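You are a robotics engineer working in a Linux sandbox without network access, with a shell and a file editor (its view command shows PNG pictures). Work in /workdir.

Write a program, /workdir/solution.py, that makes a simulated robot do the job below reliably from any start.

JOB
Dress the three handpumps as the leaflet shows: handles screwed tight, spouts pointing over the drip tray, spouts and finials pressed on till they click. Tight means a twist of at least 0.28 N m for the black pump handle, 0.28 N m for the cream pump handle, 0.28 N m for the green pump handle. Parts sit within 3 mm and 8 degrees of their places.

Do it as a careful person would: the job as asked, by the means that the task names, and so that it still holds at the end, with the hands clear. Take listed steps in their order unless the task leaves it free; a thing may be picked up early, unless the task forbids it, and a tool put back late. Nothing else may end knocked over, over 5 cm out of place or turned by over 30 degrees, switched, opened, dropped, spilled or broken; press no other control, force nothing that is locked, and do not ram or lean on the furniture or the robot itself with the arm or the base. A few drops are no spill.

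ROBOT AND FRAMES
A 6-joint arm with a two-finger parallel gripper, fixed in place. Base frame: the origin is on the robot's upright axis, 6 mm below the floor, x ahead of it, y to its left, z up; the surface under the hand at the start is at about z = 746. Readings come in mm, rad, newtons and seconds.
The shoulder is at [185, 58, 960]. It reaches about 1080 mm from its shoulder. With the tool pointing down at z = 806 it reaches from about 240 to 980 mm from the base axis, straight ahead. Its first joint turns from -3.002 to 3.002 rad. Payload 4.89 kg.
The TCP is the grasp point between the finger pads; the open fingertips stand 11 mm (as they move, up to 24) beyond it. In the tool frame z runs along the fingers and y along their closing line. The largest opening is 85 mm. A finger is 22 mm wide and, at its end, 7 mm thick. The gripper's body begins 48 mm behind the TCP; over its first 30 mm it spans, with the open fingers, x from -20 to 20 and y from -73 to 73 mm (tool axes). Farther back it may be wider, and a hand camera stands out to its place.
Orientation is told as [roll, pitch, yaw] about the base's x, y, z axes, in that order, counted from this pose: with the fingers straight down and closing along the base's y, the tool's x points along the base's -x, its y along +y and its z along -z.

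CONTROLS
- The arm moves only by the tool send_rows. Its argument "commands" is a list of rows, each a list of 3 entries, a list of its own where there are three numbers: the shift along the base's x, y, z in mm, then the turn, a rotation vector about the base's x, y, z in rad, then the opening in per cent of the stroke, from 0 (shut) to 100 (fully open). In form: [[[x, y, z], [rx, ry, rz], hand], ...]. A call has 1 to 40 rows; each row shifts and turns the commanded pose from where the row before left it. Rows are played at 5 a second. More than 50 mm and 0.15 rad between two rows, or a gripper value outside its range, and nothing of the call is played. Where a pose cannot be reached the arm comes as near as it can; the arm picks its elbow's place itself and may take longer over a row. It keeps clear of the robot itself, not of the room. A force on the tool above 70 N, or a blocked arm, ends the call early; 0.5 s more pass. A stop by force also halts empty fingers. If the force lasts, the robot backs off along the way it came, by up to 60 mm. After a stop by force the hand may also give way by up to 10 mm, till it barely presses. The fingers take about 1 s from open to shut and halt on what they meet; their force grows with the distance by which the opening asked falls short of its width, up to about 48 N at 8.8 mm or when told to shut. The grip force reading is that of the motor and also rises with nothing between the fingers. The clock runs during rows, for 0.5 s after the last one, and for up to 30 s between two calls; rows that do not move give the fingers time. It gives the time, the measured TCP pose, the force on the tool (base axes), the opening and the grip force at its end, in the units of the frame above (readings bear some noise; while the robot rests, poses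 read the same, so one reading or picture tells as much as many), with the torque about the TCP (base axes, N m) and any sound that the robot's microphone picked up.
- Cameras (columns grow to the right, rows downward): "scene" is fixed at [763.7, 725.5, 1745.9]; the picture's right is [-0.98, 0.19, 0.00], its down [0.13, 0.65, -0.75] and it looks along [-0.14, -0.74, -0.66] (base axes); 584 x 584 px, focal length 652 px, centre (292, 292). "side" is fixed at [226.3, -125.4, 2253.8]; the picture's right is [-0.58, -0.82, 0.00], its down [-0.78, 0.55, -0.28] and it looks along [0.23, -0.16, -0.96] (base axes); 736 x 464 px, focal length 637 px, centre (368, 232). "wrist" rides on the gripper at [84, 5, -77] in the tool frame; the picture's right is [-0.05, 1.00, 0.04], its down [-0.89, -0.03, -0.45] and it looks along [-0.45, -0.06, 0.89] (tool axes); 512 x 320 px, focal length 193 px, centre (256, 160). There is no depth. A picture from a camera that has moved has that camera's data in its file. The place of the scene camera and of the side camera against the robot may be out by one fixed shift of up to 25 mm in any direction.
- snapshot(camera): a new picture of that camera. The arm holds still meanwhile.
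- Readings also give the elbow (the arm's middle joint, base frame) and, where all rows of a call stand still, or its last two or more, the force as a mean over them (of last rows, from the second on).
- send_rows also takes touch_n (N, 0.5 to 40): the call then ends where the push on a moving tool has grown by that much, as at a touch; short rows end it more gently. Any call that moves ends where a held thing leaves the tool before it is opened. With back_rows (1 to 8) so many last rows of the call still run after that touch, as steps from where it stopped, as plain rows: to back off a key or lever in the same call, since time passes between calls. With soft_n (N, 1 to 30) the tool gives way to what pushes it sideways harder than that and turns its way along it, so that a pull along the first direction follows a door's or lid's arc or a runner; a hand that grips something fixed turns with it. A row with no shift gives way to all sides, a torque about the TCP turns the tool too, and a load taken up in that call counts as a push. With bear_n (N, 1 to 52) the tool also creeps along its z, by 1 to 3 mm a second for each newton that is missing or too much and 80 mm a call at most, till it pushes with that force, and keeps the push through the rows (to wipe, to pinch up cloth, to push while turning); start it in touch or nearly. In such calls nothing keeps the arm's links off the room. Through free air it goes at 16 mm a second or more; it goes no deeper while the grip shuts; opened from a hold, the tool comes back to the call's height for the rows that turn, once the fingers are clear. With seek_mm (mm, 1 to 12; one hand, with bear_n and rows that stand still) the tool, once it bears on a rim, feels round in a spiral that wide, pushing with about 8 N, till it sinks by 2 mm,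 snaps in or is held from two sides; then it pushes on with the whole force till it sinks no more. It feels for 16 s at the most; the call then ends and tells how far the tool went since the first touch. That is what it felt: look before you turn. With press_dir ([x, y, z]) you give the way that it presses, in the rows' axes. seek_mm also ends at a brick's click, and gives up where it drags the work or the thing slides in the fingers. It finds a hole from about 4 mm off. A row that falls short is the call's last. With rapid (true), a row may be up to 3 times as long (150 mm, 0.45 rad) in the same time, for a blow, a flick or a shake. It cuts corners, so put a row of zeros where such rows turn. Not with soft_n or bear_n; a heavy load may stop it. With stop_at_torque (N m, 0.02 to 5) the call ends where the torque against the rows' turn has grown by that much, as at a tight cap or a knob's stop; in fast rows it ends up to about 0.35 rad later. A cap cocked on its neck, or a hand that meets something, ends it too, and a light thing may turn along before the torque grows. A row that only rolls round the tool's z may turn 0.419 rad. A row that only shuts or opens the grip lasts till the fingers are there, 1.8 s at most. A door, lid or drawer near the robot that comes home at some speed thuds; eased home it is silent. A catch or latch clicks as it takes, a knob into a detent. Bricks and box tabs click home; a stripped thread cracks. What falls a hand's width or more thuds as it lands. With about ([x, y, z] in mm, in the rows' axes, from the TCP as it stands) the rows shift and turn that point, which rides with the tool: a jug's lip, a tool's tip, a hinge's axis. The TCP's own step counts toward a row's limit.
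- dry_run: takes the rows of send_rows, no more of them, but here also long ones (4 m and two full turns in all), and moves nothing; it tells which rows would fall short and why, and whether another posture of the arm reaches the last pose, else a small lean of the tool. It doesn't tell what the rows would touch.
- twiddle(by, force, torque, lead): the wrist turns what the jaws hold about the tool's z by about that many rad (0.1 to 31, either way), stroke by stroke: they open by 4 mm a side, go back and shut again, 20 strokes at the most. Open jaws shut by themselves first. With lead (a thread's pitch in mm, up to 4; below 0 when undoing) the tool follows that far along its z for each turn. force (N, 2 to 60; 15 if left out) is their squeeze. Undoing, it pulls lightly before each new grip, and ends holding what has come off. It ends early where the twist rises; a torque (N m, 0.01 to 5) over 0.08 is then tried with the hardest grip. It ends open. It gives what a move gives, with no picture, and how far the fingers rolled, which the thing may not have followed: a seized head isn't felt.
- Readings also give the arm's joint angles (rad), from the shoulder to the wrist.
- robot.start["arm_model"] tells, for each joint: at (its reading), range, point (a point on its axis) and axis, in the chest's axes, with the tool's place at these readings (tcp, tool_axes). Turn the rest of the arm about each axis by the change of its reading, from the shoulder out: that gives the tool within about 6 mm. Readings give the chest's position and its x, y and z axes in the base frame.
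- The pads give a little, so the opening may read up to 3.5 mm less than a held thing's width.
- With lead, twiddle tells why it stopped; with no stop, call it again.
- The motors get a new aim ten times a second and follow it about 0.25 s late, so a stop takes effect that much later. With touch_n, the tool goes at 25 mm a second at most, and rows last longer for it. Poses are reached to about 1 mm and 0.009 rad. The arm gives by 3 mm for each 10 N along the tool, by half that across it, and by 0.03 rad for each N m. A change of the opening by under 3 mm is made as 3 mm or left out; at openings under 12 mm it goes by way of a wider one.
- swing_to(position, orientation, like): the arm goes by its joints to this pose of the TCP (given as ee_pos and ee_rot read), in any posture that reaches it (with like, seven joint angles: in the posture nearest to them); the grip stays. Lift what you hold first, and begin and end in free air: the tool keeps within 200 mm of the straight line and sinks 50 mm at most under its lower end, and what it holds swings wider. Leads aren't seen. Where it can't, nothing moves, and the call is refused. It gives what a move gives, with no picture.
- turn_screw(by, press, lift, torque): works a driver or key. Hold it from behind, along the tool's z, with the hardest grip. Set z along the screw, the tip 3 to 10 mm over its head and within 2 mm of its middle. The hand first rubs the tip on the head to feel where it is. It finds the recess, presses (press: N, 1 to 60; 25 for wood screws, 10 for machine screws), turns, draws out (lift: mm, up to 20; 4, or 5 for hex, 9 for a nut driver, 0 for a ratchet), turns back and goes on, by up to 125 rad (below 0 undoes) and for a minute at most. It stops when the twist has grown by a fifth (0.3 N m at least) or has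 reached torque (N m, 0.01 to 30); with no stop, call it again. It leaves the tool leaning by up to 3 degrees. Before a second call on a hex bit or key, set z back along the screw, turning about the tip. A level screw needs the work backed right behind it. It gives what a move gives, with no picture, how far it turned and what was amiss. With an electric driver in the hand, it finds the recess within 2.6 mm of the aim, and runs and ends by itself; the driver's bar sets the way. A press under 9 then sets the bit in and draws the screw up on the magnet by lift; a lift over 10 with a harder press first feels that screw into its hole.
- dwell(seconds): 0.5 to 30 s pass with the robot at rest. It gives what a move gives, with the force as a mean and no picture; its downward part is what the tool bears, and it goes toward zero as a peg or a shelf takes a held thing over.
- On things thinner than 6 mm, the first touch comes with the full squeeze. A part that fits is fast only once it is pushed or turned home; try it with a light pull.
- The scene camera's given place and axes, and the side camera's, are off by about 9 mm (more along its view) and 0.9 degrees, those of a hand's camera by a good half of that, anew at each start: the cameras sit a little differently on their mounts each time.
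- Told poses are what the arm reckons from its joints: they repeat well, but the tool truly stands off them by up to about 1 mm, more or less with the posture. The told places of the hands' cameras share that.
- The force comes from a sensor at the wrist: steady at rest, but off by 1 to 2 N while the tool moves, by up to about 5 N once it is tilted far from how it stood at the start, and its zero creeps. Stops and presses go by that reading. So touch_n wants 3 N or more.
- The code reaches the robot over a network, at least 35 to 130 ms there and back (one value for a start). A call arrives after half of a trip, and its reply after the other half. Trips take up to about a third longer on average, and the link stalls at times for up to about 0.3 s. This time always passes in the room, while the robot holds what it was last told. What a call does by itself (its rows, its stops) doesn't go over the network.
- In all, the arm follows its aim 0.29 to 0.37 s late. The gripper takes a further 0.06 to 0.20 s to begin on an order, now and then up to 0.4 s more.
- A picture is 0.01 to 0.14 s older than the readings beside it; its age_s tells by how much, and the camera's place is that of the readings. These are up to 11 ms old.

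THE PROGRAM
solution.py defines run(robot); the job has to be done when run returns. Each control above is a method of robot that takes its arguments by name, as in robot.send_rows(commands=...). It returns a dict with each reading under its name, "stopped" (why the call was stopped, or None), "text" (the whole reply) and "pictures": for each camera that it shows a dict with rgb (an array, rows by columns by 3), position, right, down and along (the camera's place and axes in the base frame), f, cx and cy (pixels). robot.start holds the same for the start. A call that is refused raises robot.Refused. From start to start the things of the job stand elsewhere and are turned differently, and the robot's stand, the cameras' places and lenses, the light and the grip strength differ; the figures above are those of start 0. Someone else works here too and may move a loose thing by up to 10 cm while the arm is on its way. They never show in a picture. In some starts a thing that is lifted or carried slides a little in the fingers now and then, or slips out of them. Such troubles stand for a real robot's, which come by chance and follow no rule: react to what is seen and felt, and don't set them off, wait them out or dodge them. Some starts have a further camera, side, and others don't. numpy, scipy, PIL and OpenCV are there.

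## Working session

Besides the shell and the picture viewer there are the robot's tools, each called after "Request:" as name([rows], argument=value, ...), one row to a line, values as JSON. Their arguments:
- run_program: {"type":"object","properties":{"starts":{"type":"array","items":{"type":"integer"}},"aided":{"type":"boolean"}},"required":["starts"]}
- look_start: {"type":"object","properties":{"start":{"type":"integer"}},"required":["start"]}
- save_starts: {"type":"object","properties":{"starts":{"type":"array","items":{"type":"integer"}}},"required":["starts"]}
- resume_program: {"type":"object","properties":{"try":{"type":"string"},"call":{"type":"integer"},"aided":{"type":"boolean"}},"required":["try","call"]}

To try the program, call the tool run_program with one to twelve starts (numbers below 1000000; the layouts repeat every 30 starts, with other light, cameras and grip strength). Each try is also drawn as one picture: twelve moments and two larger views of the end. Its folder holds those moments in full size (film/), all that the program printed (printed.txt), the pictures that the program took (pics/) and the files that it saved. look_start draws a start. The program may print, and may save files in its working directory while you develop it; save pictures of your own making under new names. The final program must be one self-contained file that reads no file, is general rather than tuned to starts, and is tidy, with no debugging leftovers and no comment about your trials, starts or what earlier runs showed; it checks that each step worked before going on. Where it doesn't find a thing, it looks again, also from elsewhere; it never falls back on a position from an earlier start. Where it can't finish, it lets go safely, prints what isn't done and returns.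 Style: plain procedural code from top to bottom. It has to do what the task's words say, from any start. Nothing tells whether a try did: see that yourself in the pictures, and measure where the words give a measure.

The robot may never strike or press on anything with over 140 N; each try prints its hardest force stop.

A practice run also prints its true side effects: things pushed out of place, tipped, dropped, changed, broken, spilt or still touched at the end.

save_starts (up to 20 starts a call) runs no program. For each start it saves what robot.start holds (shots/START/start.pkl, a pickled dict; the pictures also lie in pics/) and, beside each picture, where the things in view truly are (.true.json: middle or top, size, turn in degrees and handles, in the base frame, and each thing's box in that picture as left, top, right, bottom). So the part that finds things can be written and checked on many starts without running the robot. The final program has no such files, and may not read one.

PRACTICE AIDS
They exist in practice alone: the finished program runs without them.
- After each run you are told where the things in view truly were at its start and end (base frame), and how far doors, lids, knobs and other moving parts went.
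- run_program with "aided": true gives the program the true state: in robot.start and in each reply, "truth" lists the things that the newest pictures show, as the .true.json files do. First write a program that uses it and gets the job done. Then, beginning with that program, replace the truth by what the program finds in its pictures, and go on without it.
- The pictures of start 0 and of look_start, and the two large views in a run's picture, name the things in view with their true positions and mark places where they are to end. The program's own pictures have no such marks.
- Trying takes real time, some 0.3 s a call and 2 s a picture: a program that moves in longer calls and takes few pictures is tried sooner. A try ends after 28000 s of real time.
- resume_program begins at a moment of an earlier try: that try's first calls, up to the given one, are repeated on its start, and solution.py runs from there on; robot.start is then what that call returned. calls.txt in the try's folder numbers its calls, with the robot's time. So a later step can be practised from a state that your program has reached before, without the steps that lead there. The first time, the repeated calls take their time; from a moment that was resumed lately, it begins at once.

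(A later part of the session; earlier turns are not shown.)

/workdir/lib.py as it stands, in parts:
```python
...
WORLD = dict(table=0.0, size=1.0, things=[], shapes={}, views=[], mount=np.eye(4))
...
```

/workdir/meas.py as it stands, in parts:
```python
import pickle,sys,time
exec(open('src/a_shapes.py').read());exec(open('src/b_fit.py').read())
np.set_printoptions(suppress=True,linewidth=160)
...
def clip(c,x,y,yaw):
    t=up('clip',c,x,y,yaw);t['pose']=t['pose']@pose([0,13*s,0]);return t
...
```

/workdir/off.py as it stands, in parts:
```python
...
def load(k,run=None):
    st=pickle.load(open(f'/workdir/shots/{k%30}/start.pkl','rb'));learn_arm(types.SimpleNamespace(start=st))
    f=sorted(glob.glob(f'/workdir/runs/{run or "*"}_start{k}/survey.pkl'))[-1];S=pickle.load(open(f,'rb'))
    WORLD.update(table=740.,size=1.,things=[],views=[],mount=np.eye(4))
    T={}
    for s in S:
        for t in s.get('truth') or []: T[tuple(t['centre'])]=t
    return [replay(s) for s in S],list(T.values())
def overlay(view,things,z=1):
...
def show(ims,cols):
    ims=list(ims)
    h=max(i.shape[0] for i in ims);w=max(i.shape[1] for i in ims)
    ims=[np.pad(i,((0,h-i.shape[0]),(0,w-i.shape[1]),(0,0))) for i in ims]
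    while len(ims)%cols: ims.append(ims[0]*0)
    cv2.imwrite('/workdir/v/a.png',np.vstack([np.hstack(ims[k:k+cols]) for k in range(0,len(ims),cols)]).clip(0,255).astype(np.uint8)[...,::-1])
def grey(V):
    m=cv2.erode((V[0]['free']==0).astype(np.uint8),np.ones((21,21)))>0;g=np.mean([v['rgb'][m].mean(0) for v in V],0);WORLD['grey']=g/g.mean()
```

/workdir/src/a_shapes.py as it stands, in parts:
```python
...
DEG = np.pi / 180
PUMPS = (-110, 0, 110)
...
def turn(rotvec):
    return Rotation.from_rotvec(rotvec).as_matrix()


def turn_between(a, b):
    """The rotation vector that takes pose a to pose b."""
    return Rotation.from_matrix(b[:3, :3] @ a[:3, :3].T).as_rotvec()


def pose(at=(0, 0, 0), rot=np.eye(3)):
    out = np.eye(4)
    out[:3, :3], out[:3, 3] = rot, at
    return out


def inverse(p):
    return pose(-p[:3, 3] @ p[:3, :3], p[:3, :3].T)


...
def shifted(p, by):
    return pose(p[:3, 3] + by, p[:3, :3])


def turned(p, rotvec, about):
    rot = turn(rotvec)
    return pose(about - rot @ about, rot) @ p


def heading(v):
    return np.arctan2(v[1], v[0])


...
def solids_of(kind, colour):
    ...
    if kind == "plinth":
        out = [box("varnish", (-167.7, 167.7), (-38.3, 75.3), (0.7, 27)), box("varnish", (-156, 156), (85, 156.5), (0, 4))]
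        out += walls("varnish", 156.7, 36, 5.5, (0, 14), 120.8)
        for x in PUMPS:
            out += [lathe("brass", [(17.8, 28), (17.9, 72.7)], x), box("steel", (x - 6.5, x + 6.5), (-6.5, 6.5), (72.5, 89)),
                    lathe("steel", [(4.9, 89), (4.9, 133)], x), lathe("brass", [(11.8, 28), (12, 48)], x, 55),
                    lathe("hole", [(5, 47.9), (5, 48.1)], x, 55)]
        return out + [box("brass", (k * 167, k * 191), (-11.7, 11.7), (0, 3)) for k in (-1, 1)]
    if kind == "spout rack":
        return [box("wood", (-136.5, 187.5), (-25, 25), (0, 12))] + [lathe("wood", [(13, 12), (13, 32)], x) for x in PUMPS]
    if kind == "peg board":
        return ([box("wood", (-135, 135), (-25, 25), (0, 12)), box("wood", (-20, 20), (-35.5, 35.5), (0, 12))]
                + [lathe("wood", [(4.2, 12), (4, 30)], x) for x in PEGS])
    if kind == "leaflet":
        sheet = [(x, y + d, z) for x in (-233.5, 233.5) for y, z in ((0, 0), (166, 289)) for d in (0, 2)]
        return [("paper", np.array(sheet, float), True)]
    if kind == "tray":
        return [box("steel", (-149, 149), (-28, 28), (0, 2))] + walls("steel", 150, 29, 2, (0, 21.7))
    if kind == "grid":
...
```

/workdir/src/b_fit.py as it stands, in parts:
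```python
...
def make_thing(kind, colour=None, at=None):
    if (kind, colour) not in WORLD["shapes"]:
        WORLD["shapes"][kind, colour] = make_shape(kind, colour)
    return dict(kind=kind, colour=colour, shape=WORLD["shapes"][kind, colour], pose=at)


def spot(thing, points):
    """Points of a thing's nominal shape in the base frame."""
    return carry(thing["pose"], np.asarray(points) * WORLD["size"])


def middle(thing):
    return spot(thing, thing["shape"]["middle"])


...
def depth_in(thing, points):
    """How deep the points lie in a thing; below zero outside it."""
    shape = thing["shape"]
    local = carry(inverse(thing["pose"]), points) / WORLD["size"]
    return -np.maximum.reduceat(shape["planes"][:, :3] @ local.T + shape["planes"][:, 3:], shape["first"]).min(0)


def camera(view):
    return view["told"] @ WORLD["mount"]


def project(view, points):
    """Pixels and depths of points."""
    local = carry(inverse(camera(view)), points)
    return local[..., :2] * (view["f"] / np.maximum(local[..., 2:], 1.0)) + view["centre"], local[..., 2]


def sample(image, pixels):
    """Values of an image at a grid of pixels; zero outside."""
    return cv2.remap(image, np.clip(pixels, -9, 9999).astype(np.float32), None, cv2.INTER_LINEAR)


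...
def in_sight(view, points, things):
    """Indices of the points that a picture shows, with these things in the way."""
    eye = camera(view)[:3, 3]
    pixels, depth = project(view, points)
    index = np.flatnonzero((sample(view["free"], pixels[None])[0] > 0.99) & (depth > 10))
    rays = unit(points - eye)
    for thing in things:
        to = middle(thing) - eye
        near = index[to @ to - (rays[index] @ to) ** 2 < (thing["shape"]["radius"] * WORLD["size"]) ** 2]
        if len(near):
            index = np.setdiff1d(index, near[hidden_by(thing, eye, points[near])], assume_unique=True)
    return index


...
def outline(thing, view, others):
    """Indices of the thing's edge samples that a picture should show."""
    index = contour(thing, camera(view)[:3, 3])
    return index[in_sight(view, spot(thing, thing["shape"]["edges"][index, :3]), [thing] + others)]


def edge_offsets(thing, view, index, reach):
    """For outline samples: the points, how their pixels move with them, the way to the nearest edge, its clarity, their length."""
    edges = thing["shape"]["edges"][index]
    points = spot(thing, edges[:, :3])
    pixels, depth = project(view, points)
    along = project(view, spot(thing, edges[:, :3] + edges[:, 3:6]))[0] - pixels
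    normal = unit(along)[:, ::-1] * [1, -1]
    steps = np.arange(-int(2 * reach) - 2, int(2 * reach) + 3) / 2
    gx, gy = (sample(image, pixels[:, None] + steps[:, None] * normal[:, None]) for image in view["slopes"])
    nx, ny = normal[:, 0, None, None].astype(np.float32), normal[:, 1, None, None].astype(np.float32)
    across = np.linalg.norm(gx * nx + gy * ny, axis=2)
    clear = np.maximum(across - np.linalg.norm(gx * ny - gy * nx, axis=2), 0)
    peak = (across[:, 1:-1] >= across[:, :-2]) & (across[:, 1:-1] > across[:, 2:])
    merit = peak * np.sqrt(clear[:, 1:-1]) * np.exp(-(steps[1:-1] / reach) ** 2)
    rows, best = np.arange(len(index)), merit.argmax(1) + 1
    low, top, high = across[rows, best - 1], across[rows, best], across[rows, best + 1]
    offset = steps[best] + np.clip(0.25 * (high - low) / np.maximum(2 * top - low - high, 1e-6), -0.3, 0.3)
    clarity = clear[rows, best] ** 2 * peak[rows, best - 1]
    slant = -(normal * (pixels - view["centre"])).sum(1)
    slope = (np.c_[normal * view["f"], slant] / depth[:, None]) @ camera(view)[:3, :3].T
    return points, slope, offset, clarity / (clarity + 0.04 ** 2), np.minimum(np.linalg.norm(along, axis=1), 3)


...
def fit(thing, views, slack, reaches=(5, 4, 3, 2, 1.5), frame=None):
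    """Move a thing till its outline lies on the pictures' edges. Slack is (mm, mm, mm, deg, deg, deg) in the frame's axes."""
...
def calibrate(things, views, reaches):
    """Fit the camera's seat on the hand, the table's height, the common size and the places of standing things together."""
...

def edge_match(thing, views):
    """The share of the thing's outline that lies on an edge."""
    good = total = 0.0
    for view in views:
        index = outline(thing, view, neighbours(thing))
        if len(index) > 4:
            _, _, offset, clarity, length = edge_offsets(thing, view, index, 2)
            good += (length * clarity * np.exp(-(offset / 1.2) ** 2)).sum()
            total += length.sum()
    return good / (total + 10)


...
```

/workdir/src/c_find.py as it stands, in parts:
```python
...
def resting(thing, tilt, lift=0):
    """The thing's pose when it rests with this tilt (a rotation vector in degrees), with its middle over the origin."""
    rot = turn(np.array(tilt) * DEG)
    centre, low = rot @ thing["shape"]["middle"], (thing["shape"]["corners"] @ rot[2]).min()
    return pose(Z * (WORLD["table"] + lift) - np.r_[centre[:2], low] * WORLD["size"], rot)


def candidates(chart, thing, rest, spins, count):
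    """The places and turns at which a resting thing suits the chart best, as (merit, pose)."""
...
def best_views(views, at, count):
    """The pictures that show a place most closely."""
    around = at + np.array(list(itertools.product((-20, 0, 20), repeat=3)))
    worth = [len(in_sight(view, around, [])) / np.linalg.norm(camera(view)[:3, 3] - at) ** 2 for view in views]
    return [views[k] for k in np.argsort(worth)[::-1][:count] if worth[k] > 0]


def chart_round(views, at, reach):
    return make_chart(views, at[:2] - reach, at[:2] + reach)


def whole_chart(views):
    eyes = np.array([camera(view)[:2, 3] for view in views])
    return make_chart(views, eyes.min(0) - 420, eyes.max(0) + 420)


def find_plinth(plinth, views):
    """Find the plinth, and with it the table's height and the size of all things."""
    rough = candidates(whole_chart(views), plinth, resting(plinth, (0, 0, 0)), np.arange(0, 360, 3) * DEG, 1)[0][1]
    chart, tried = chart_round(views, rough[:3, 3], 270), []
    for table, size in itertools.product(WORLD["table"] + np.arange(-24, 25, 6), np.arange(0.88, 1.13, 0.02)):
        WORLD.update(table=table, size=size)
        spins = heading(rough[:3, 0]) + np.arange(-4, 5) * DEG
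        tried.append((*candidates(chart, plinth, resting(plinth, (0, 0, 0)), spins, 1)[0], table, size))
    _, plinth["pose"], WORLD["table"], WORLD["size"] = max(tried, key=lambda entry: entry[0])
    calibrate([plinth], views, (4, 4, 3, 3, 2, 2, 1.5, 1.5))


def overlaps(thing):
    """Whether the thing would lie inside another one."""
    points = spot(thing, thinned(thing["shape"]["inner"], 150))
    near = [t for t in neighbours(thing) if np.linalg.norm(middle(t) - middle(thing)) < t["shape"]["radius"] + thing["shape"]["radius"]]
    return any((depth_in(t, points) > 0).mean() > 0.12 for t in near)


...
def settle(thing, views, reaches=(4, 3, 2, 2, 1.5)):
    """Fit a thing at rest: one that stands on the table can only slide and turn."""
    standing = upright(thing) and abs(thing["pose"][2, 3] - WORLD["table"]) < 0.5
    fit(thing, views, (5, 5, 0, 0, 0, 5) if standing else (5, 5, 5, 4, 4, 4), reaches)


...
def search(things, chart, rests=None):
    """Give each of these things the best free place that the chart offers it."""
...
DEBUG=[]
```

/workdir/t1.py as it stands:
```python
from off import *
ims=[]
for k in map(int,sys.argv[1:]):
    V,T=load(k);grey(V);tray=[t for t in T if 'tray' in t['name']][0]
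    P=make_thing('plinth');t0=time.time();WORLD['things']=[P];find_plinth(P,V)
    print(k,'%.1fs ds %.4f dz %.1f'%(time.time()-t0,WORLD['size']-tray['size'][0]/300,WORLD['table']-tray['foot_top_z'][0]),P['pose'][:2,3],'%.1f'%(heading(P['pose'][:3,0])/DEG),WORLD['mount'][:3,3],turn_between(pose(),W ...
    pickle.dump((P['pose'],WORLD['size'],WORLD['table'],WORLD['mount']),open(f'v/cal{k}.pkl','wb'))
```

```bash
cd /workdir && cat >> off.py <<'EOF'
def restore(k):
    V,T=load(k);grey(V);_,WORLD['size'],WORLD['table'],WORLD['mount']=pickle.load(open(f'v/cal{k}.pkl','rb'))
    WORLD['things']=[make_thing(*a) for a in pickle.load(open(f'v/found{k}.pkl','rb'))];WORLD['views']=V;return V,T
EOF
python - <<'EOF'
from off import *
ims=[]
for k in (3,11,4):
    V,T=restore(k);P=WORLD['things'][0];ims+=[overlay(V[i],WORLD['things']) for i in (2,3,9)]
    for n in range(4):
        print(k,WORLD['size'],WORLD['table'],WORLD['mount'][:3,3],turn_between(pose(),WORLD['mount'])*1000,'%.2f'%edge_match(P,V),np.array([edge_match(P,[v]) for v in V]))
        calibrate([P],V,(5,4,4,3,3,2,2,1.5))
show(ims,3)
EOF
```

```text
3 1.0548520677039026 746.6250941858513 [0.56 0.16 0.05] [-2.69  1.82 -7.04] 0.47 [0.56 0.58 0.64 0.77 0.61 0.   0.   0.18 0.12 0.19 0.2  0.14]
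3 1.0438573326736231 751.1596691759822 [ 6.54  0.16 -0.17] [-1.92  5.21 -4.18] 0.62 [0.56 0.58 0.64 0.77 0.6  0.   0.   0.59 0.58 0.54 0.63 0.61]
3 1.0438500467133038 751.1650334637876 [ 6.54  0.16 -0.18] [-1.93  5.23 -4.17] 0.62 [0.56 0.58 0.64 0.77 0.6  0.   0.   0.59 0.58 0.54 0.63 0.61]
3 1.0438498190320011 751.1652168995402 [ 6.54  0.16 -0.18] [-1.93  5.23 -4.17] 0.62 [0.56 0.58 0.64 0.77 0.6  0.   0.   0.59 0.58 0.54 0.63 0.61]
11 1.065061880332757 729.2962179983301 [1.62 2.9  0.4 ] [-8.58  3.82  8.62] 0.57 [0.58 0.59 0.67 0.72 0.66 0.65 0.   0.   0.33 0.28 0.35 0.  ]
11 1.0618288817167159 729.7680893045053 [0.94 4.93 0.69] [-10.85   7.44   5.8 ] 0.65 [0.63 0.59 0.67 0.72 0.68 0.64 0.   0.   0.58 0.58 0.61 0.  ]
11 1.06177403493168 729.7708959764503 [0.9  4.92 0.69] [-10.87   7.55   5.79] 0.65 [0.63 0.59 0.67 0.72 0.68 0.64 0.   0.   0.58 0.58 0.61 0.  ]
11 1.061778667445445 729.7712221761406 [0.9  4.92 0.69] [-10.87   7.55   5.79] 0.65 [0.63 0.59 0.67 0.72 0.68 0.64 0.   0.   0.58 0.58 0.61 0.  ]
4 0.929544103562891 740.1488809039812 [3.07 1.5  0.14] [0.7  1.69 1.17] 0.60 [0.39 0.6  0.57 0.63 0.73 0.62 0.   0.28 0.44 0.59 0.64 0.63]
4 0.9295852752143526 740.1398837904386 [3.07 1.5  0.14] [0.69 1.7  1.17] 0.60 [0.39 0.6  0.57 0.63 0.73 0.62 0.   0.28 0.44 0.59 0.64 0.63]
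4 0.9295909591276841 740.1385508362339 [3.07 1.51 0.14] [0.7  1.7  1.17] 0.60 [0.39 0.6  0.57 0.63 0.73 0.62 0.   0.28 0.44 0.59 0.64 0.63]
4 0.9295886523167419 740.1391106199777 [3.07 1.51 0.14] [0.69 1.7  1.17] 0.60 [0.39 0.6  0.57 0.63 0.73 0.62 0.   0.28 0.44 0.59 0.64 0.63]
```

View /workdir/v/a.png

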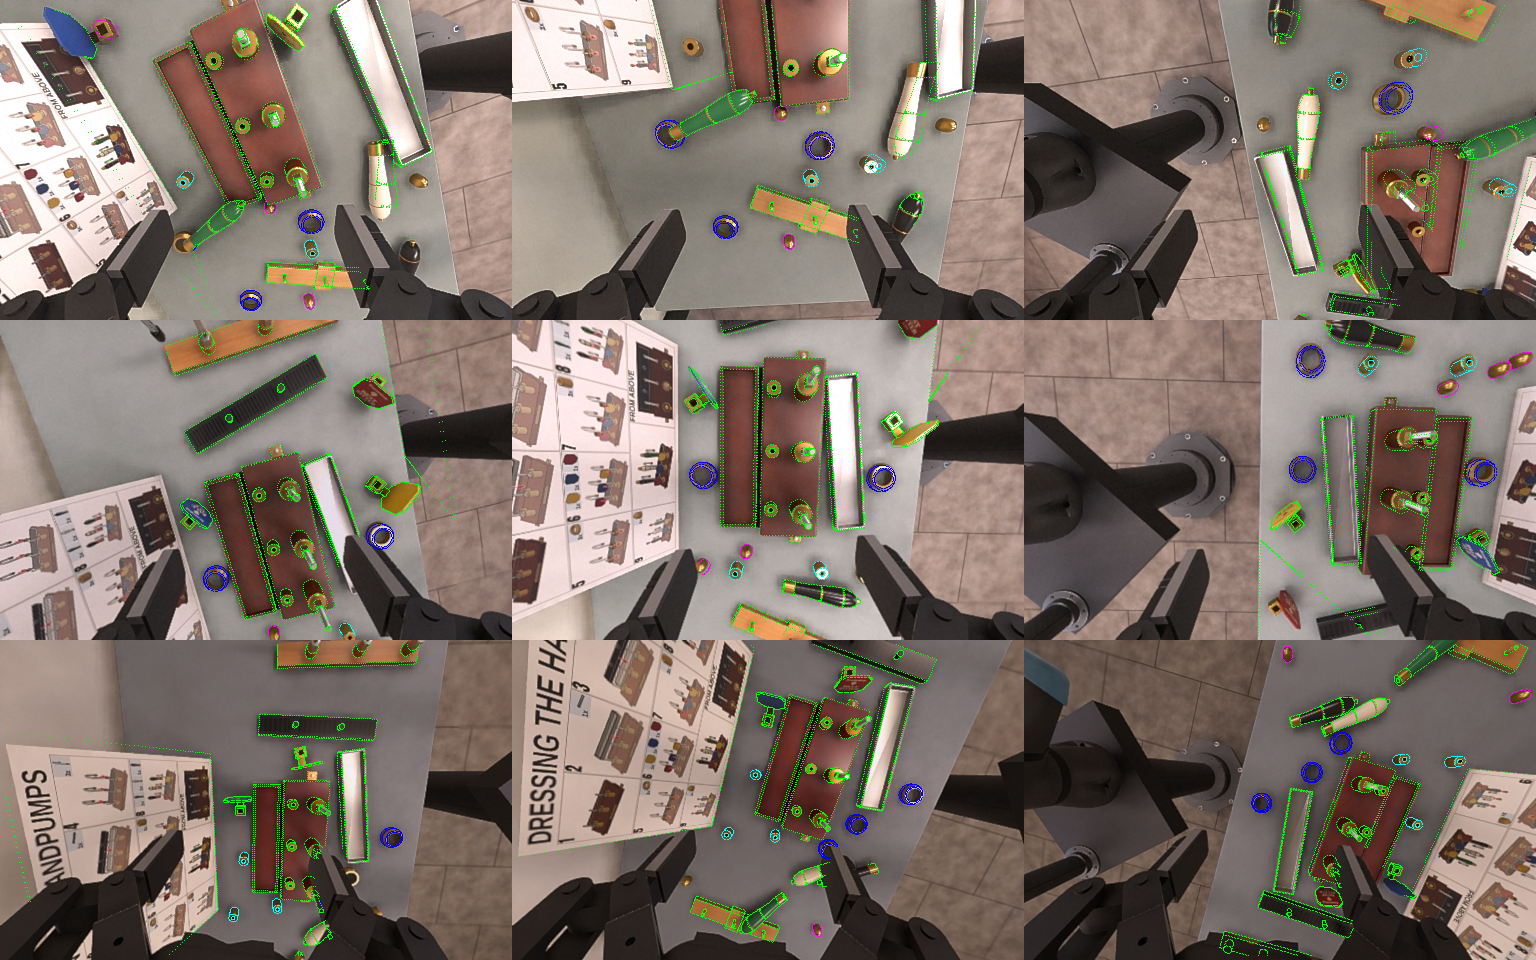

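```bash
cd /workdir && cat > t3.py <<'EOF'
from off import *
sheets=[]
for k in map(int,sys.argv[1:]):
    V,T=restore(k);P,L=WORLD['things'][:2];WORLD['things']=[P];calibrate([P],V,(6,5,5,4,4,3,3,2,2,1.5));s=WORLD['size']
    pickle.dump((P['pose'],WORLD['size'],WORLD['table'],WORLD['mount']),open(f'v/cal{k}.pkl','wb'))
    ch=chart_round(V,spot(P,[0,350,0]),400);res=[]
    for m,at in candidates(ch,L,resting(L,(0,0,0)),heading(P['pose'][:3,0])+np.arange(-20,21)*DEG,4):
        vs=[v for v in V if len(outline(dict(L,pose=at),v,[]))>10]
        sc=[edge_match(dict(L,pose=at@pose([d,0,0])),vs) for d in range(-120,121,3)];d=np.argmax(sc)*3-120
        g=dict(L,pose=at@pose([d,0,0]));settle(g,vs,(8,6,5,4,3,2,2));res.append((edge_match(g,vs),m,d,g['pose']))
    e,m,d,L['pose']=max(res,key=lambda r:r[0]);r=inverse(P['pose'])@L['pose']
    offs=[]
    for sel,ax in ((lambda e:e[:,0]<-233,0),(lambda e:e[:,0]>233,0),(lambda e:e[:,2]>288,2)):
        o=[]
        for v in V:
            i=outline(L,v,[P]);i=i[sel(L['shape']['edges'][i])]
            if len(i)>4:
                p,sl,of,cl,_=edge_offsets(L,v,i,8);o+=list((of/(sl@L['pose'][:3,ax]))[cl>.5])
        offs.append(np.median(o) if o else np.nan)
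    print(k,'s %.3f'%s,[(round(a,2),round(float(b),2),int(c)) for a,b,c,_ in res],r[:2,3],r[:2,3]/s,'%.1f'%(heading(r[:3,0])/DEG),np.array(offs),flush=True)
    u,w=np.meshgrid(np.arange(-233,234),np.arange(333,-1,-1));pts=spot(L,np.stack([u,w*.498,w*.867],-1));tot=0;ws=1e-30
    for v in V:
        px,d=project(v,pts);wt=sample(v['free'],px)*(d>10)*(100/np.linalg.norm(pts-camera(v)[:3,3],axis=-1))**20;tot=tot+sample(v['rgb'],px)*wt[...,None];ws=ws+wt
    sheets.append((tot/ws[...,None])[120:])
    pickle.dump(L['pose'],open(f'v/leaf{k}.pkl','wb'))
show(sheets,3)
EOF
python t3.py 0 1 2 3 4 5 6 7 8 9 10 11
```

```text
0 s 0.953 [(np.float64(0.58), 0.43, 3), (np.float64(0.58), 0.4, 30), (np.float64(0.58), 0.38, 48), (np.float64(0.58), 0.37, -42)] [-18.12 249.05] [-19.01 261.27] -2.2 [ 6.13 -0.19 -1.72]
1 s 0.975 [(np.float64(0.69), 0.49, 15), (np.float64(0.69), 0.46, 39), (np.float64(0.69), 0.41, 63), (np.float64(0.73), 0.41, -48)] [-18.32 240.19] [-18.79 246.36] 1.8 [15.18 -0.08   nan]
2 s 1.049 [(np.float64(0.63), 0.31, 0), (np.float64(0.65), 0.3, -81), (np.float64(0.65), 0.29, -45), (np.float64(0.65), 0.27, -96)] [-70.47 266.77] [-67.18 254.32] -0.4 [ 8.05 -0.19   nan]
3 s 1.044 [(np.float64(0.62), 0.2, 84), (np.float64(0.62), 0.19, 36), (np.float64(0.62), 0.19, 15), (np.float64(0.48), 0.19, 75)] [122.8  279.23] [117.64 267.5 ] 0.1 [0.02  nan  nan]
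4 s 0.930 [(np.float64(0.52), 0.42, 45), (np.float64(0.52), 0.37, 30), (np.float64(0.52), 0.33, -6), (np.float64(0.52), 0.33, 66)] [  4.72 249.3 ] [  5.08 268.2 ] 0.9 [  0.02 -13.36    nan]
5 s 0.929 [(np.float64(0.58), 0.48, 27), (np.float64(0.58), 0.43, 42), (np.float64(0.58), 0.43, 6), (np.float64(0.58), 0.4, -18)] [-76.85 256.78] [-82.7  276.33] -2.2 [14.05 -0.21   nan]
6 s 1.001 [(np.float64(0.64), 0.32, 60), (np.float64(0.64), 0.32, -60), (np.float64(0.64), 0.31, 21), (np.float64(0.64), 0.3, -21)] [-32.39 261.02] [-32.37 260.8 ] -0.3 [  nan -0.02   nan]
7 s 0.967 [(np.float64(0.61), 0.44, -9), (np.float64(0.61), 0.42, 21), (np.float64(0.64), 0.41, -36), (np.float64(0.64), 0.4, -57)] [-87.8  249.65] [-90.81 258.22] -4.2 [-5.98 -0.09   nan]
8 s 0.944 [(np.float64(0.67), 0.46, 42), (np.float64(0.67), 0.44, 15), (np.float64(0.67), 0.4, 60), (np.float64(0.67), 0.39, -15)] [ -2.15 241.96] [ -2.28 256.2 ] -0.1 [ 2.46 -1.3   1.57]
9 s 0.994 [(np.float64(0.65), 0.35, 60), (np.float64(0.69), 0.35, -63), (np.float64(0.65), 0.34, 78), (np.float64(0.69), 0.32, -39)] [-46.5  276.05] [-46.76 277.64] -0.6 [15.95  0.     nan]
10 s 0.953 [(np.float64(0.61), 0.4, 9), (np.float64(0.61), 0.4, -42), (np.float64(0.61), 0.37, -75), (np.float64(0.61), 0.36, 48)] [-28.82 233.95] [-30.25 245.59] 7.0 [ 8.9  -0.02   nan]
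11 s 1.062 [(np.float64(0.66), 0.36, 42), (np.float64(0.66), 0.36, -3), (np.float64(0.68), 0.36, -3), (np.float64(0.66), 0.35, 15)] [-41.06 261.72] [-38.65 246.4 ] -1.5 [-3.62  0.04   nan]
```

View /workdir/v/a.png

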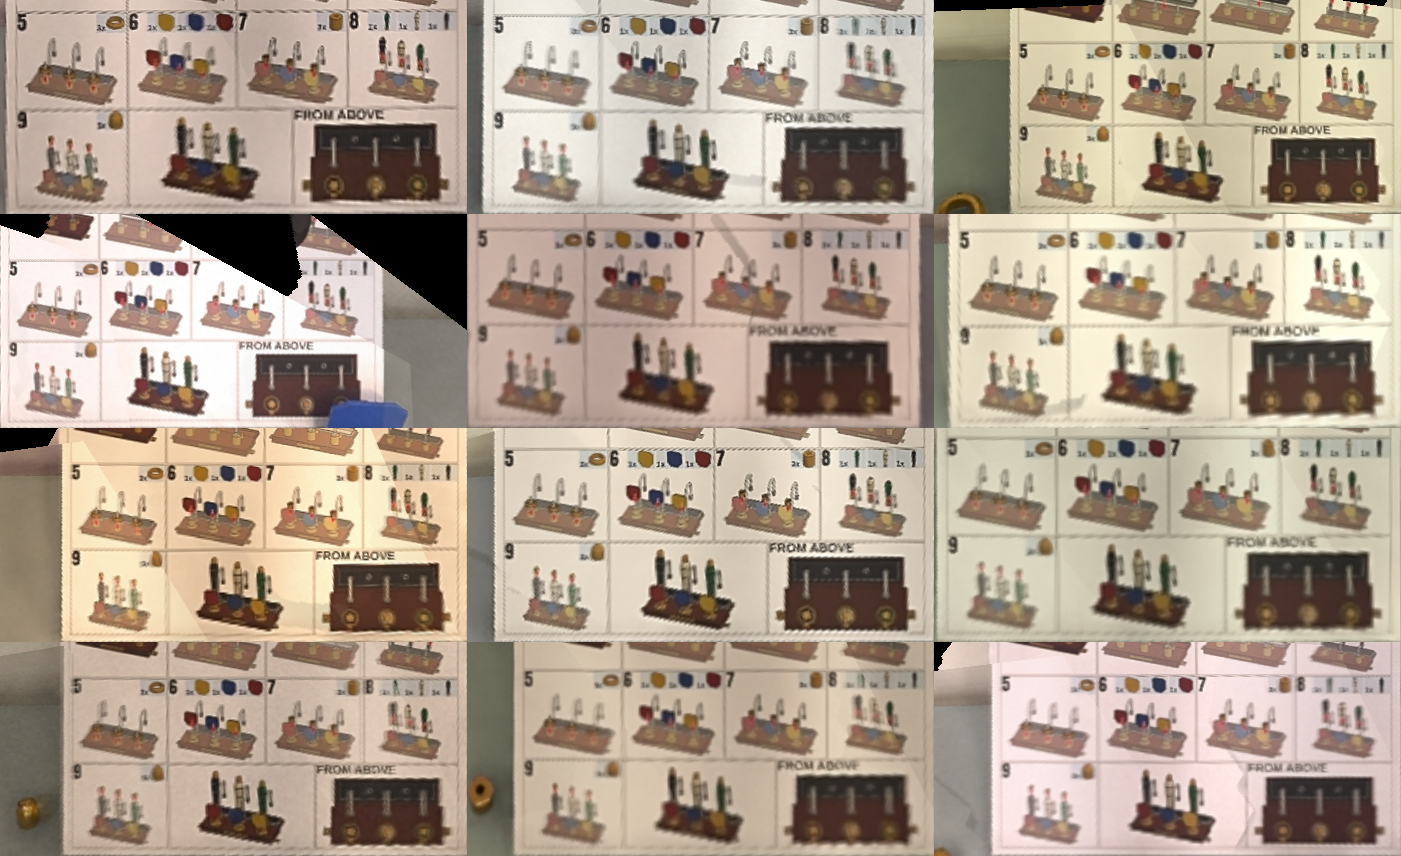

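```bash
cd /workdir
python - <<'EOF'
s=open('src/b_fit.py').read()
s=s.replace('''def spot(thing, points):''','''def size(thing):
    """All things but the leaflet are larger or smaller by one common factor."""
    return thing.get("size", WORLD["size"])


def spot(thing, points):''')
s=s.replace('np.asarray(points) * WORLD["size"]','np.asarray(points) * size(thing)').replace('/ WORLD["size"]','/ size(thing)').replace('["radius"] * WORLD["size"]','["radius"] * size(thing)')
open('src/b_fit.py','w').write(s)
s=open('src/c_find.py').read()
s=s.replace('np.r_[centre[:2], low] * WORLD["size"]','np.r_[centre[:2], low] * size(thing)')
a=s.index('def find_plinth');b=s.index('def overlaps')
s=s[:a]+'''def find_plinth(plinth, out, back):
    """Find the plinth, the table's height and the common size in two rows of pictures taken with the hand facing opposite ways."""
    rest, views = resting(plinth, (0, 0, 0)), out + back
    places = [candidates(whole_chart(out), plinth, rest, np.arange(0, 360, 3) * DEG, 1)[0][1]]
    at, spins = places[0][:3, 3], heading(places[0][:3, 0]) + np.arange(-5, 6) * DEG
    chart, tried = chart_round(out, at, 270), []
    for table, scale in itertools.product(WORLD["table"] + np.arange(-24, 25, 6), np.arange(0.88, 1.13, 0.02)):
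        WORLD.update(table=table, size=scale)
        tried.append((*candidates(chart, plinth, resting(plinth, (0, 0, 0)), spins, 1)[0], table, scale))
    _, first, WORLD["table"], WORLD["size"] = max(tried, key=lambda entry: entry[0])
    second = candidates(chart_round(back, at, 270), plinth, resting(plinth, (0, 0, 0)), spins, 1)[0][1]
    error = np.clip((second - first)[:3, 3] / 2, -15, 15)
    WORLD["mount"] = pose(error @ camera(best_views(out, at, 1)[0])[:3, :3])
    plinth["pose"] = shifted(first, error)
    calibrate([plinth], views, (6, 5, 5, 4, 4, 3, 3, 5, 4, 3, 2, 2, 1.5))


def take_best(thing, guesses, views):
    thing.update(max(guesses, key=lambda guess: edge_match(guess, views)))


def find_leaflet(leaflet, plinth, views):
    """The leaflet stands behind the plinth: find its foot, then one side, then the other."""
    chart, spins = chart_round(views, spot(plinth, (0, 380, 0)), 400), heading(plinth["pose"][:3, 0]) + np.arange(-25, 26) * DEG
    leaflet["size"] = 0.9
    foot = candidates(chart, leaflet, resting(leaflet, (0, 0, 0)), spins, 1)[0][1]
    guess = dict(leaflet, pose=foot)
    views = [view for view in views if len(outline(guess, view, [])) > 10]
    fit(guess, views, (0, 5, 0, 0, 0, 2), frame=foot)
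    take_best(guess, [dict(guess, pose=guess["pose"] @ pose(X * d)) for d in range(-150, 151, 3)], views)
    settle(guess, views)
    half = leaflet["shape"]["corners"][:, 0].max()
    take_best(leaflet, [dict(guess, size=0.9 + d, pose=guess["pose"] @ pose(X * side * half * d))
                        for side in (-1, 1) for d in np.arange(-0.15, 0.15, 0.005)], views)


def find_spouts(spouts, rack, views):
    """The spouts stand in the rack's cups; see which way each one is turned."""
    for spout, x in zip(spouts, PUMPS):
        foot = spot(rack, (x, 0, 14))
        near = best_views(views, foot + Z * 80, 5)
        guesses = [dict(spout, pose=pose(foot, turn(Z * spin))) for spin in np.arange(0, 360, 6) * DEG]
        guesses = sorted(guesses, key=lambda guess: -edge_match(guess, near, 4))[:6]
        for guess in guesses:
            fit(guess, near, (1, 1, 1, 3, 3, 6), frame=pose(foot + Z * 9))
        DEBUG.append([(round(heading((inverse(rack['pose'])@g['pose'])[:3,1])/DEG),round(float(edge_match(g,near)),2)) for g in guesses])
        take_best(spout, guesses, near)


'''+s[b:]
open('src/c_find.py','w').write(s)
s=open('src/b_fit.py').read()
s=s.replace('def edge_match(thing, views):','def edge_match(thing, views, reach=2):').replace('edge_offsets(thing, view, index, 2)','edge_offsets(thing, view, index, reach)').replace('(offset / 1.2)','(offset / (0.6 * reach))')
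open('src/b_fit.py','w').write(s)
EOF
cat > t2.py <<'EOF'
from off import *
for k in map(int,sys.argv[1:]):
    V,T=load(k);grey(V);P=make_thing('plinth');L=make_thing('leaflet');WORLD['things']=[P,L];t0=time.time()
    find_plinth(P,V[:7],V[7:]);find_leaflet(L,P,V);ch=whole_chart(V);out='pl %.2f leaf %.2f %.3f '%(edge_match(P,V),edge_match(L,V),L['size'])
    for g in ([('spout rack',None)],[('grid',None)],[('tray',None)],[('handle',c) for c in('black','cream','green')],[('peg board',None)],[('clip',c) for c in('red','blue','yellow')],[('collar',None)]*3,[('ferrule',None),('finial',None)]*3):
        th=[make_thing(*a) for a in g];WORLD['things']+=th;DEBUG.clear();search(th,ch)
        out+='%s %.2f/%.2f '%(g[0][0][:4],min([d[2] for d in DEBUG if d[1]],default=0),max([d[2] for d in DEBUG if not d[1]],default=0))
    th=[make_thing('spout') for _ in range(3)];WORLD['things']+=th;DEBUG.clear();find_spouts(th,WORLD['things'][2],V);out+=str([max(d,key=lambda e:e[1]) for d in DEBUG])
    err=[]
    for t in T:
        c=[np.linalg.norm(middle(q)[:2]-t['centre'][:2]) for q in WORLD['things'] if q['pose'] is not None and q['kind']==t['name'].split()[-1] and (q['colour'] or '') in t['name']]
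        if min(c,default=999)>3: err.append((t['name'],round(min(c,default=999))))
    print(k,'%.0fs'%(time.time()-t0),out,err,flush=True)
    pickle.dump((P['pose'],WORLD['size'],WORLD['table'],WORLD['mount']),open(f'v/cal{k}.pkl','wb'))
    pickle.dump([{a:b for a,b in t.items() if a!='shape'} for t in WORLD['things']],open(f'v/found{k}.pkl','wb'))
EOF
sed -i "s/WORLD\['things'\]=\[make_thing(\*a) for a in pickle/WORLD['things']=[dict(make_thing(a['kind'],a['colour']),**a) for a in pickle/" off.py
export OMP_NUM_THREADS=1 OPENBLAS_NUM_THREADS=1; python t2.py 0 1 2 3 4 5 & python t2.py 6 7 8 9 10 11; wait
```

```text
6 35s pl 0.69 leaf 0.75 0.870 spou 0.48/0.32 grid 0.69/0.00 tray 0.60/0.00 hand 0.51/0.25 peg  0.51/0.00 clip 0.44/0.18 coll 0.61/0.11 ferr 0.63/0.22 [(0, 0.59), (0, 0.55), (0, 0.6)] []
0 35s pl 0.68 leaf 0.64 0.940 spou 0.46/0.36 grid 0.76/0.00 tray 0.58/0.00 hand 0.59/0.32 peg  0.56/0.00 clip 0.54/0.16 coll 0.67/0.24 ferr 0.70/0.30 [(-13, 0.28), (-21, 0.26), (-12, 0.31)] [('swan neck spout', 11)]
7 33s pl 0.70 leaf 0.73 0.910 spou 0.56/0.37 grid 0.75/0.00 tray 0.64/0.00 hand 0.59/0.28 peg  0.57/0.00 clip 0.58/0.28 coll 0.63/0.15 ferr 0.66/0.29 [(0, 0.53), (-1, 0.57), (-1, 0.6)] []
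1 34s pl 0.65 leaf 0.79 0.940 spou 0.43/0.27 grid 0.70/0.00 tray 0.63/0.00 hand 0.48/0.28 peg  0.42/0.00 clip 0.53/0.20 coll 0.62/0.17 ferr 0.62/0.34 [(0, 0.48), (-1, 0.5), (-1, 0.5)] []
8 32s pl 0.63 leaf 0.71 0.940 spou 0.45/0.34 grid 0.63/0.00 tray 0.55/0.00 hand 0.50/0.21 peg  0.50/0.00 clip 0.46/0.15 coll 0.60/0.14 ferr 0.65/0.23 [(0, 0.59), (0, 0.54), (0, 0.53)] []
2 32s pl 0.69 leaf 0.77 0.880 spou 0.51/0.00 grid 0.63/0.00 tray 0.48/0.00 hand 0.50/0.27 peg  0.62/0.00 clip 0.59/0.26 coll 0.66/0.00 ferr 0.66/0.39 [(-1, 0.55), (0, 0.53), (0, 0.52)] []
9 30s pl 0.67 leaf 0.75 0.865 spou 0.54/0.00 grid 0.71/0.00 tray 0.59/0.00 hand 0.56/0.24 peg  0.56/0.00 clip 0.54/0.26 coll 0.62/0.00 ferr 0.60/0.36 [(0, 0.52), (0, 0.55), (0, 0.59)] []
3 31s pl 0.60 leaf 0.71 0.855 spou 0.42/0.27 grid 0.67/0.00 tray 0.63/0.00 hand 0.51/0.21 peg  0.42/0.00 clip 0.59/0.13 coll 0.57/0.00 ferr 0.59/0.36 [(-1, 0.44), (-1, 0.52), (-1, 0.51)] [('blue pump clip', 51), ('swan neck spout', 4)]
10 32s pl 0.61 leaf 0.67 0.870 spou 0.48/0.00 grid 0.72/0.00 tray 0.55/0.00 hand 0.52/0.20 peg  0.50/0.00 clip 0.45/0.15 coll 0.56/0.11 ferr 0.56/0.26 [(-1, 0.51), (0, 0.53), (0, 0.53)] []
4 33s pl 0.60 leaf 0.57 0.900 spou 0.50/0.25 grid 0.68/0.00 tray 0.59/0.00 hand 0.46/0.23 peg  0.45/0.00 clip 0.50/0.20 coll 0.52/0.20 ferr 0.43/0.24 [(-1, 0.48), (-1, 0.43), (-1, 0.47)] []
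11 34s pl 0.65 leaf 0.78 0.930 spou 0.50/0.31 grid 0.71/0.00 tray 0.56/0.00 hand 0.47/0.31 peg  0.54/0.00 clip 0.52/0.16 coll 0.61/0.00 ferr 0.59/0.22 [(0, 0.51), (-1, 0.52), (0, 0.53)] []
5 35s pl 0.62 leaf 0.63 0.905 spou 0.47/0.36 grid 0.75/0.00 tray 0.54/0.21 hand 0.56/0.27 peg  0.52/0.00 clip 0.50/0.18 coll 0.59/0.20 ferr 0.66/0.27 [(-11, 0.28), (-13, 0.24), (-8, 0.28)] [('swan neck spout', 4)]
```

```bash
cd /workdir && cat >> off.py <<'EOF'
def crop(view,things,at,w,h,z=3):
    im=np.pad(overlay(view,things,z),((999,999),(999,999),(0,0)));p=(project(view,at)[0]*z).astype(int)+999
    return im[p[1]-h//2:p[1]+h//2,p[0]-w//2:p[0]+w//2]
EOF
python - <<'EOF'
from off import *
ims=[]
for k in (0,5,3):
    V,T=restore(k);th=WORLD['things'];at=middle(th[2])+Z*30
    ims+=[crop(v,th,at,500,400,2) for v in best_views(V,at,2)]
    if k==3: c=[t for t in th if t['colour']=='blue'][0];ims.append(crop(best_views(V,middle(c),1)[0],th,middle(c),400,400));print(middle(c),[t for t in T if 'blue' in t['name']])
    else: ims.append(crop(best_views(V,at,3)[2],th,at,400,400,2))
show(ims,3)
EOF
```

```text
[ 365.24 -975.97  789.78] [{'name': 'blue pump clip', 'centre': [331.0, -938.0, 788.0], 'size': [69.0, 52.0, 77.0], 'yaw': 41.0, 'tilt': 0, 'foot_top_z': [749.0, 827.0]}]
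```

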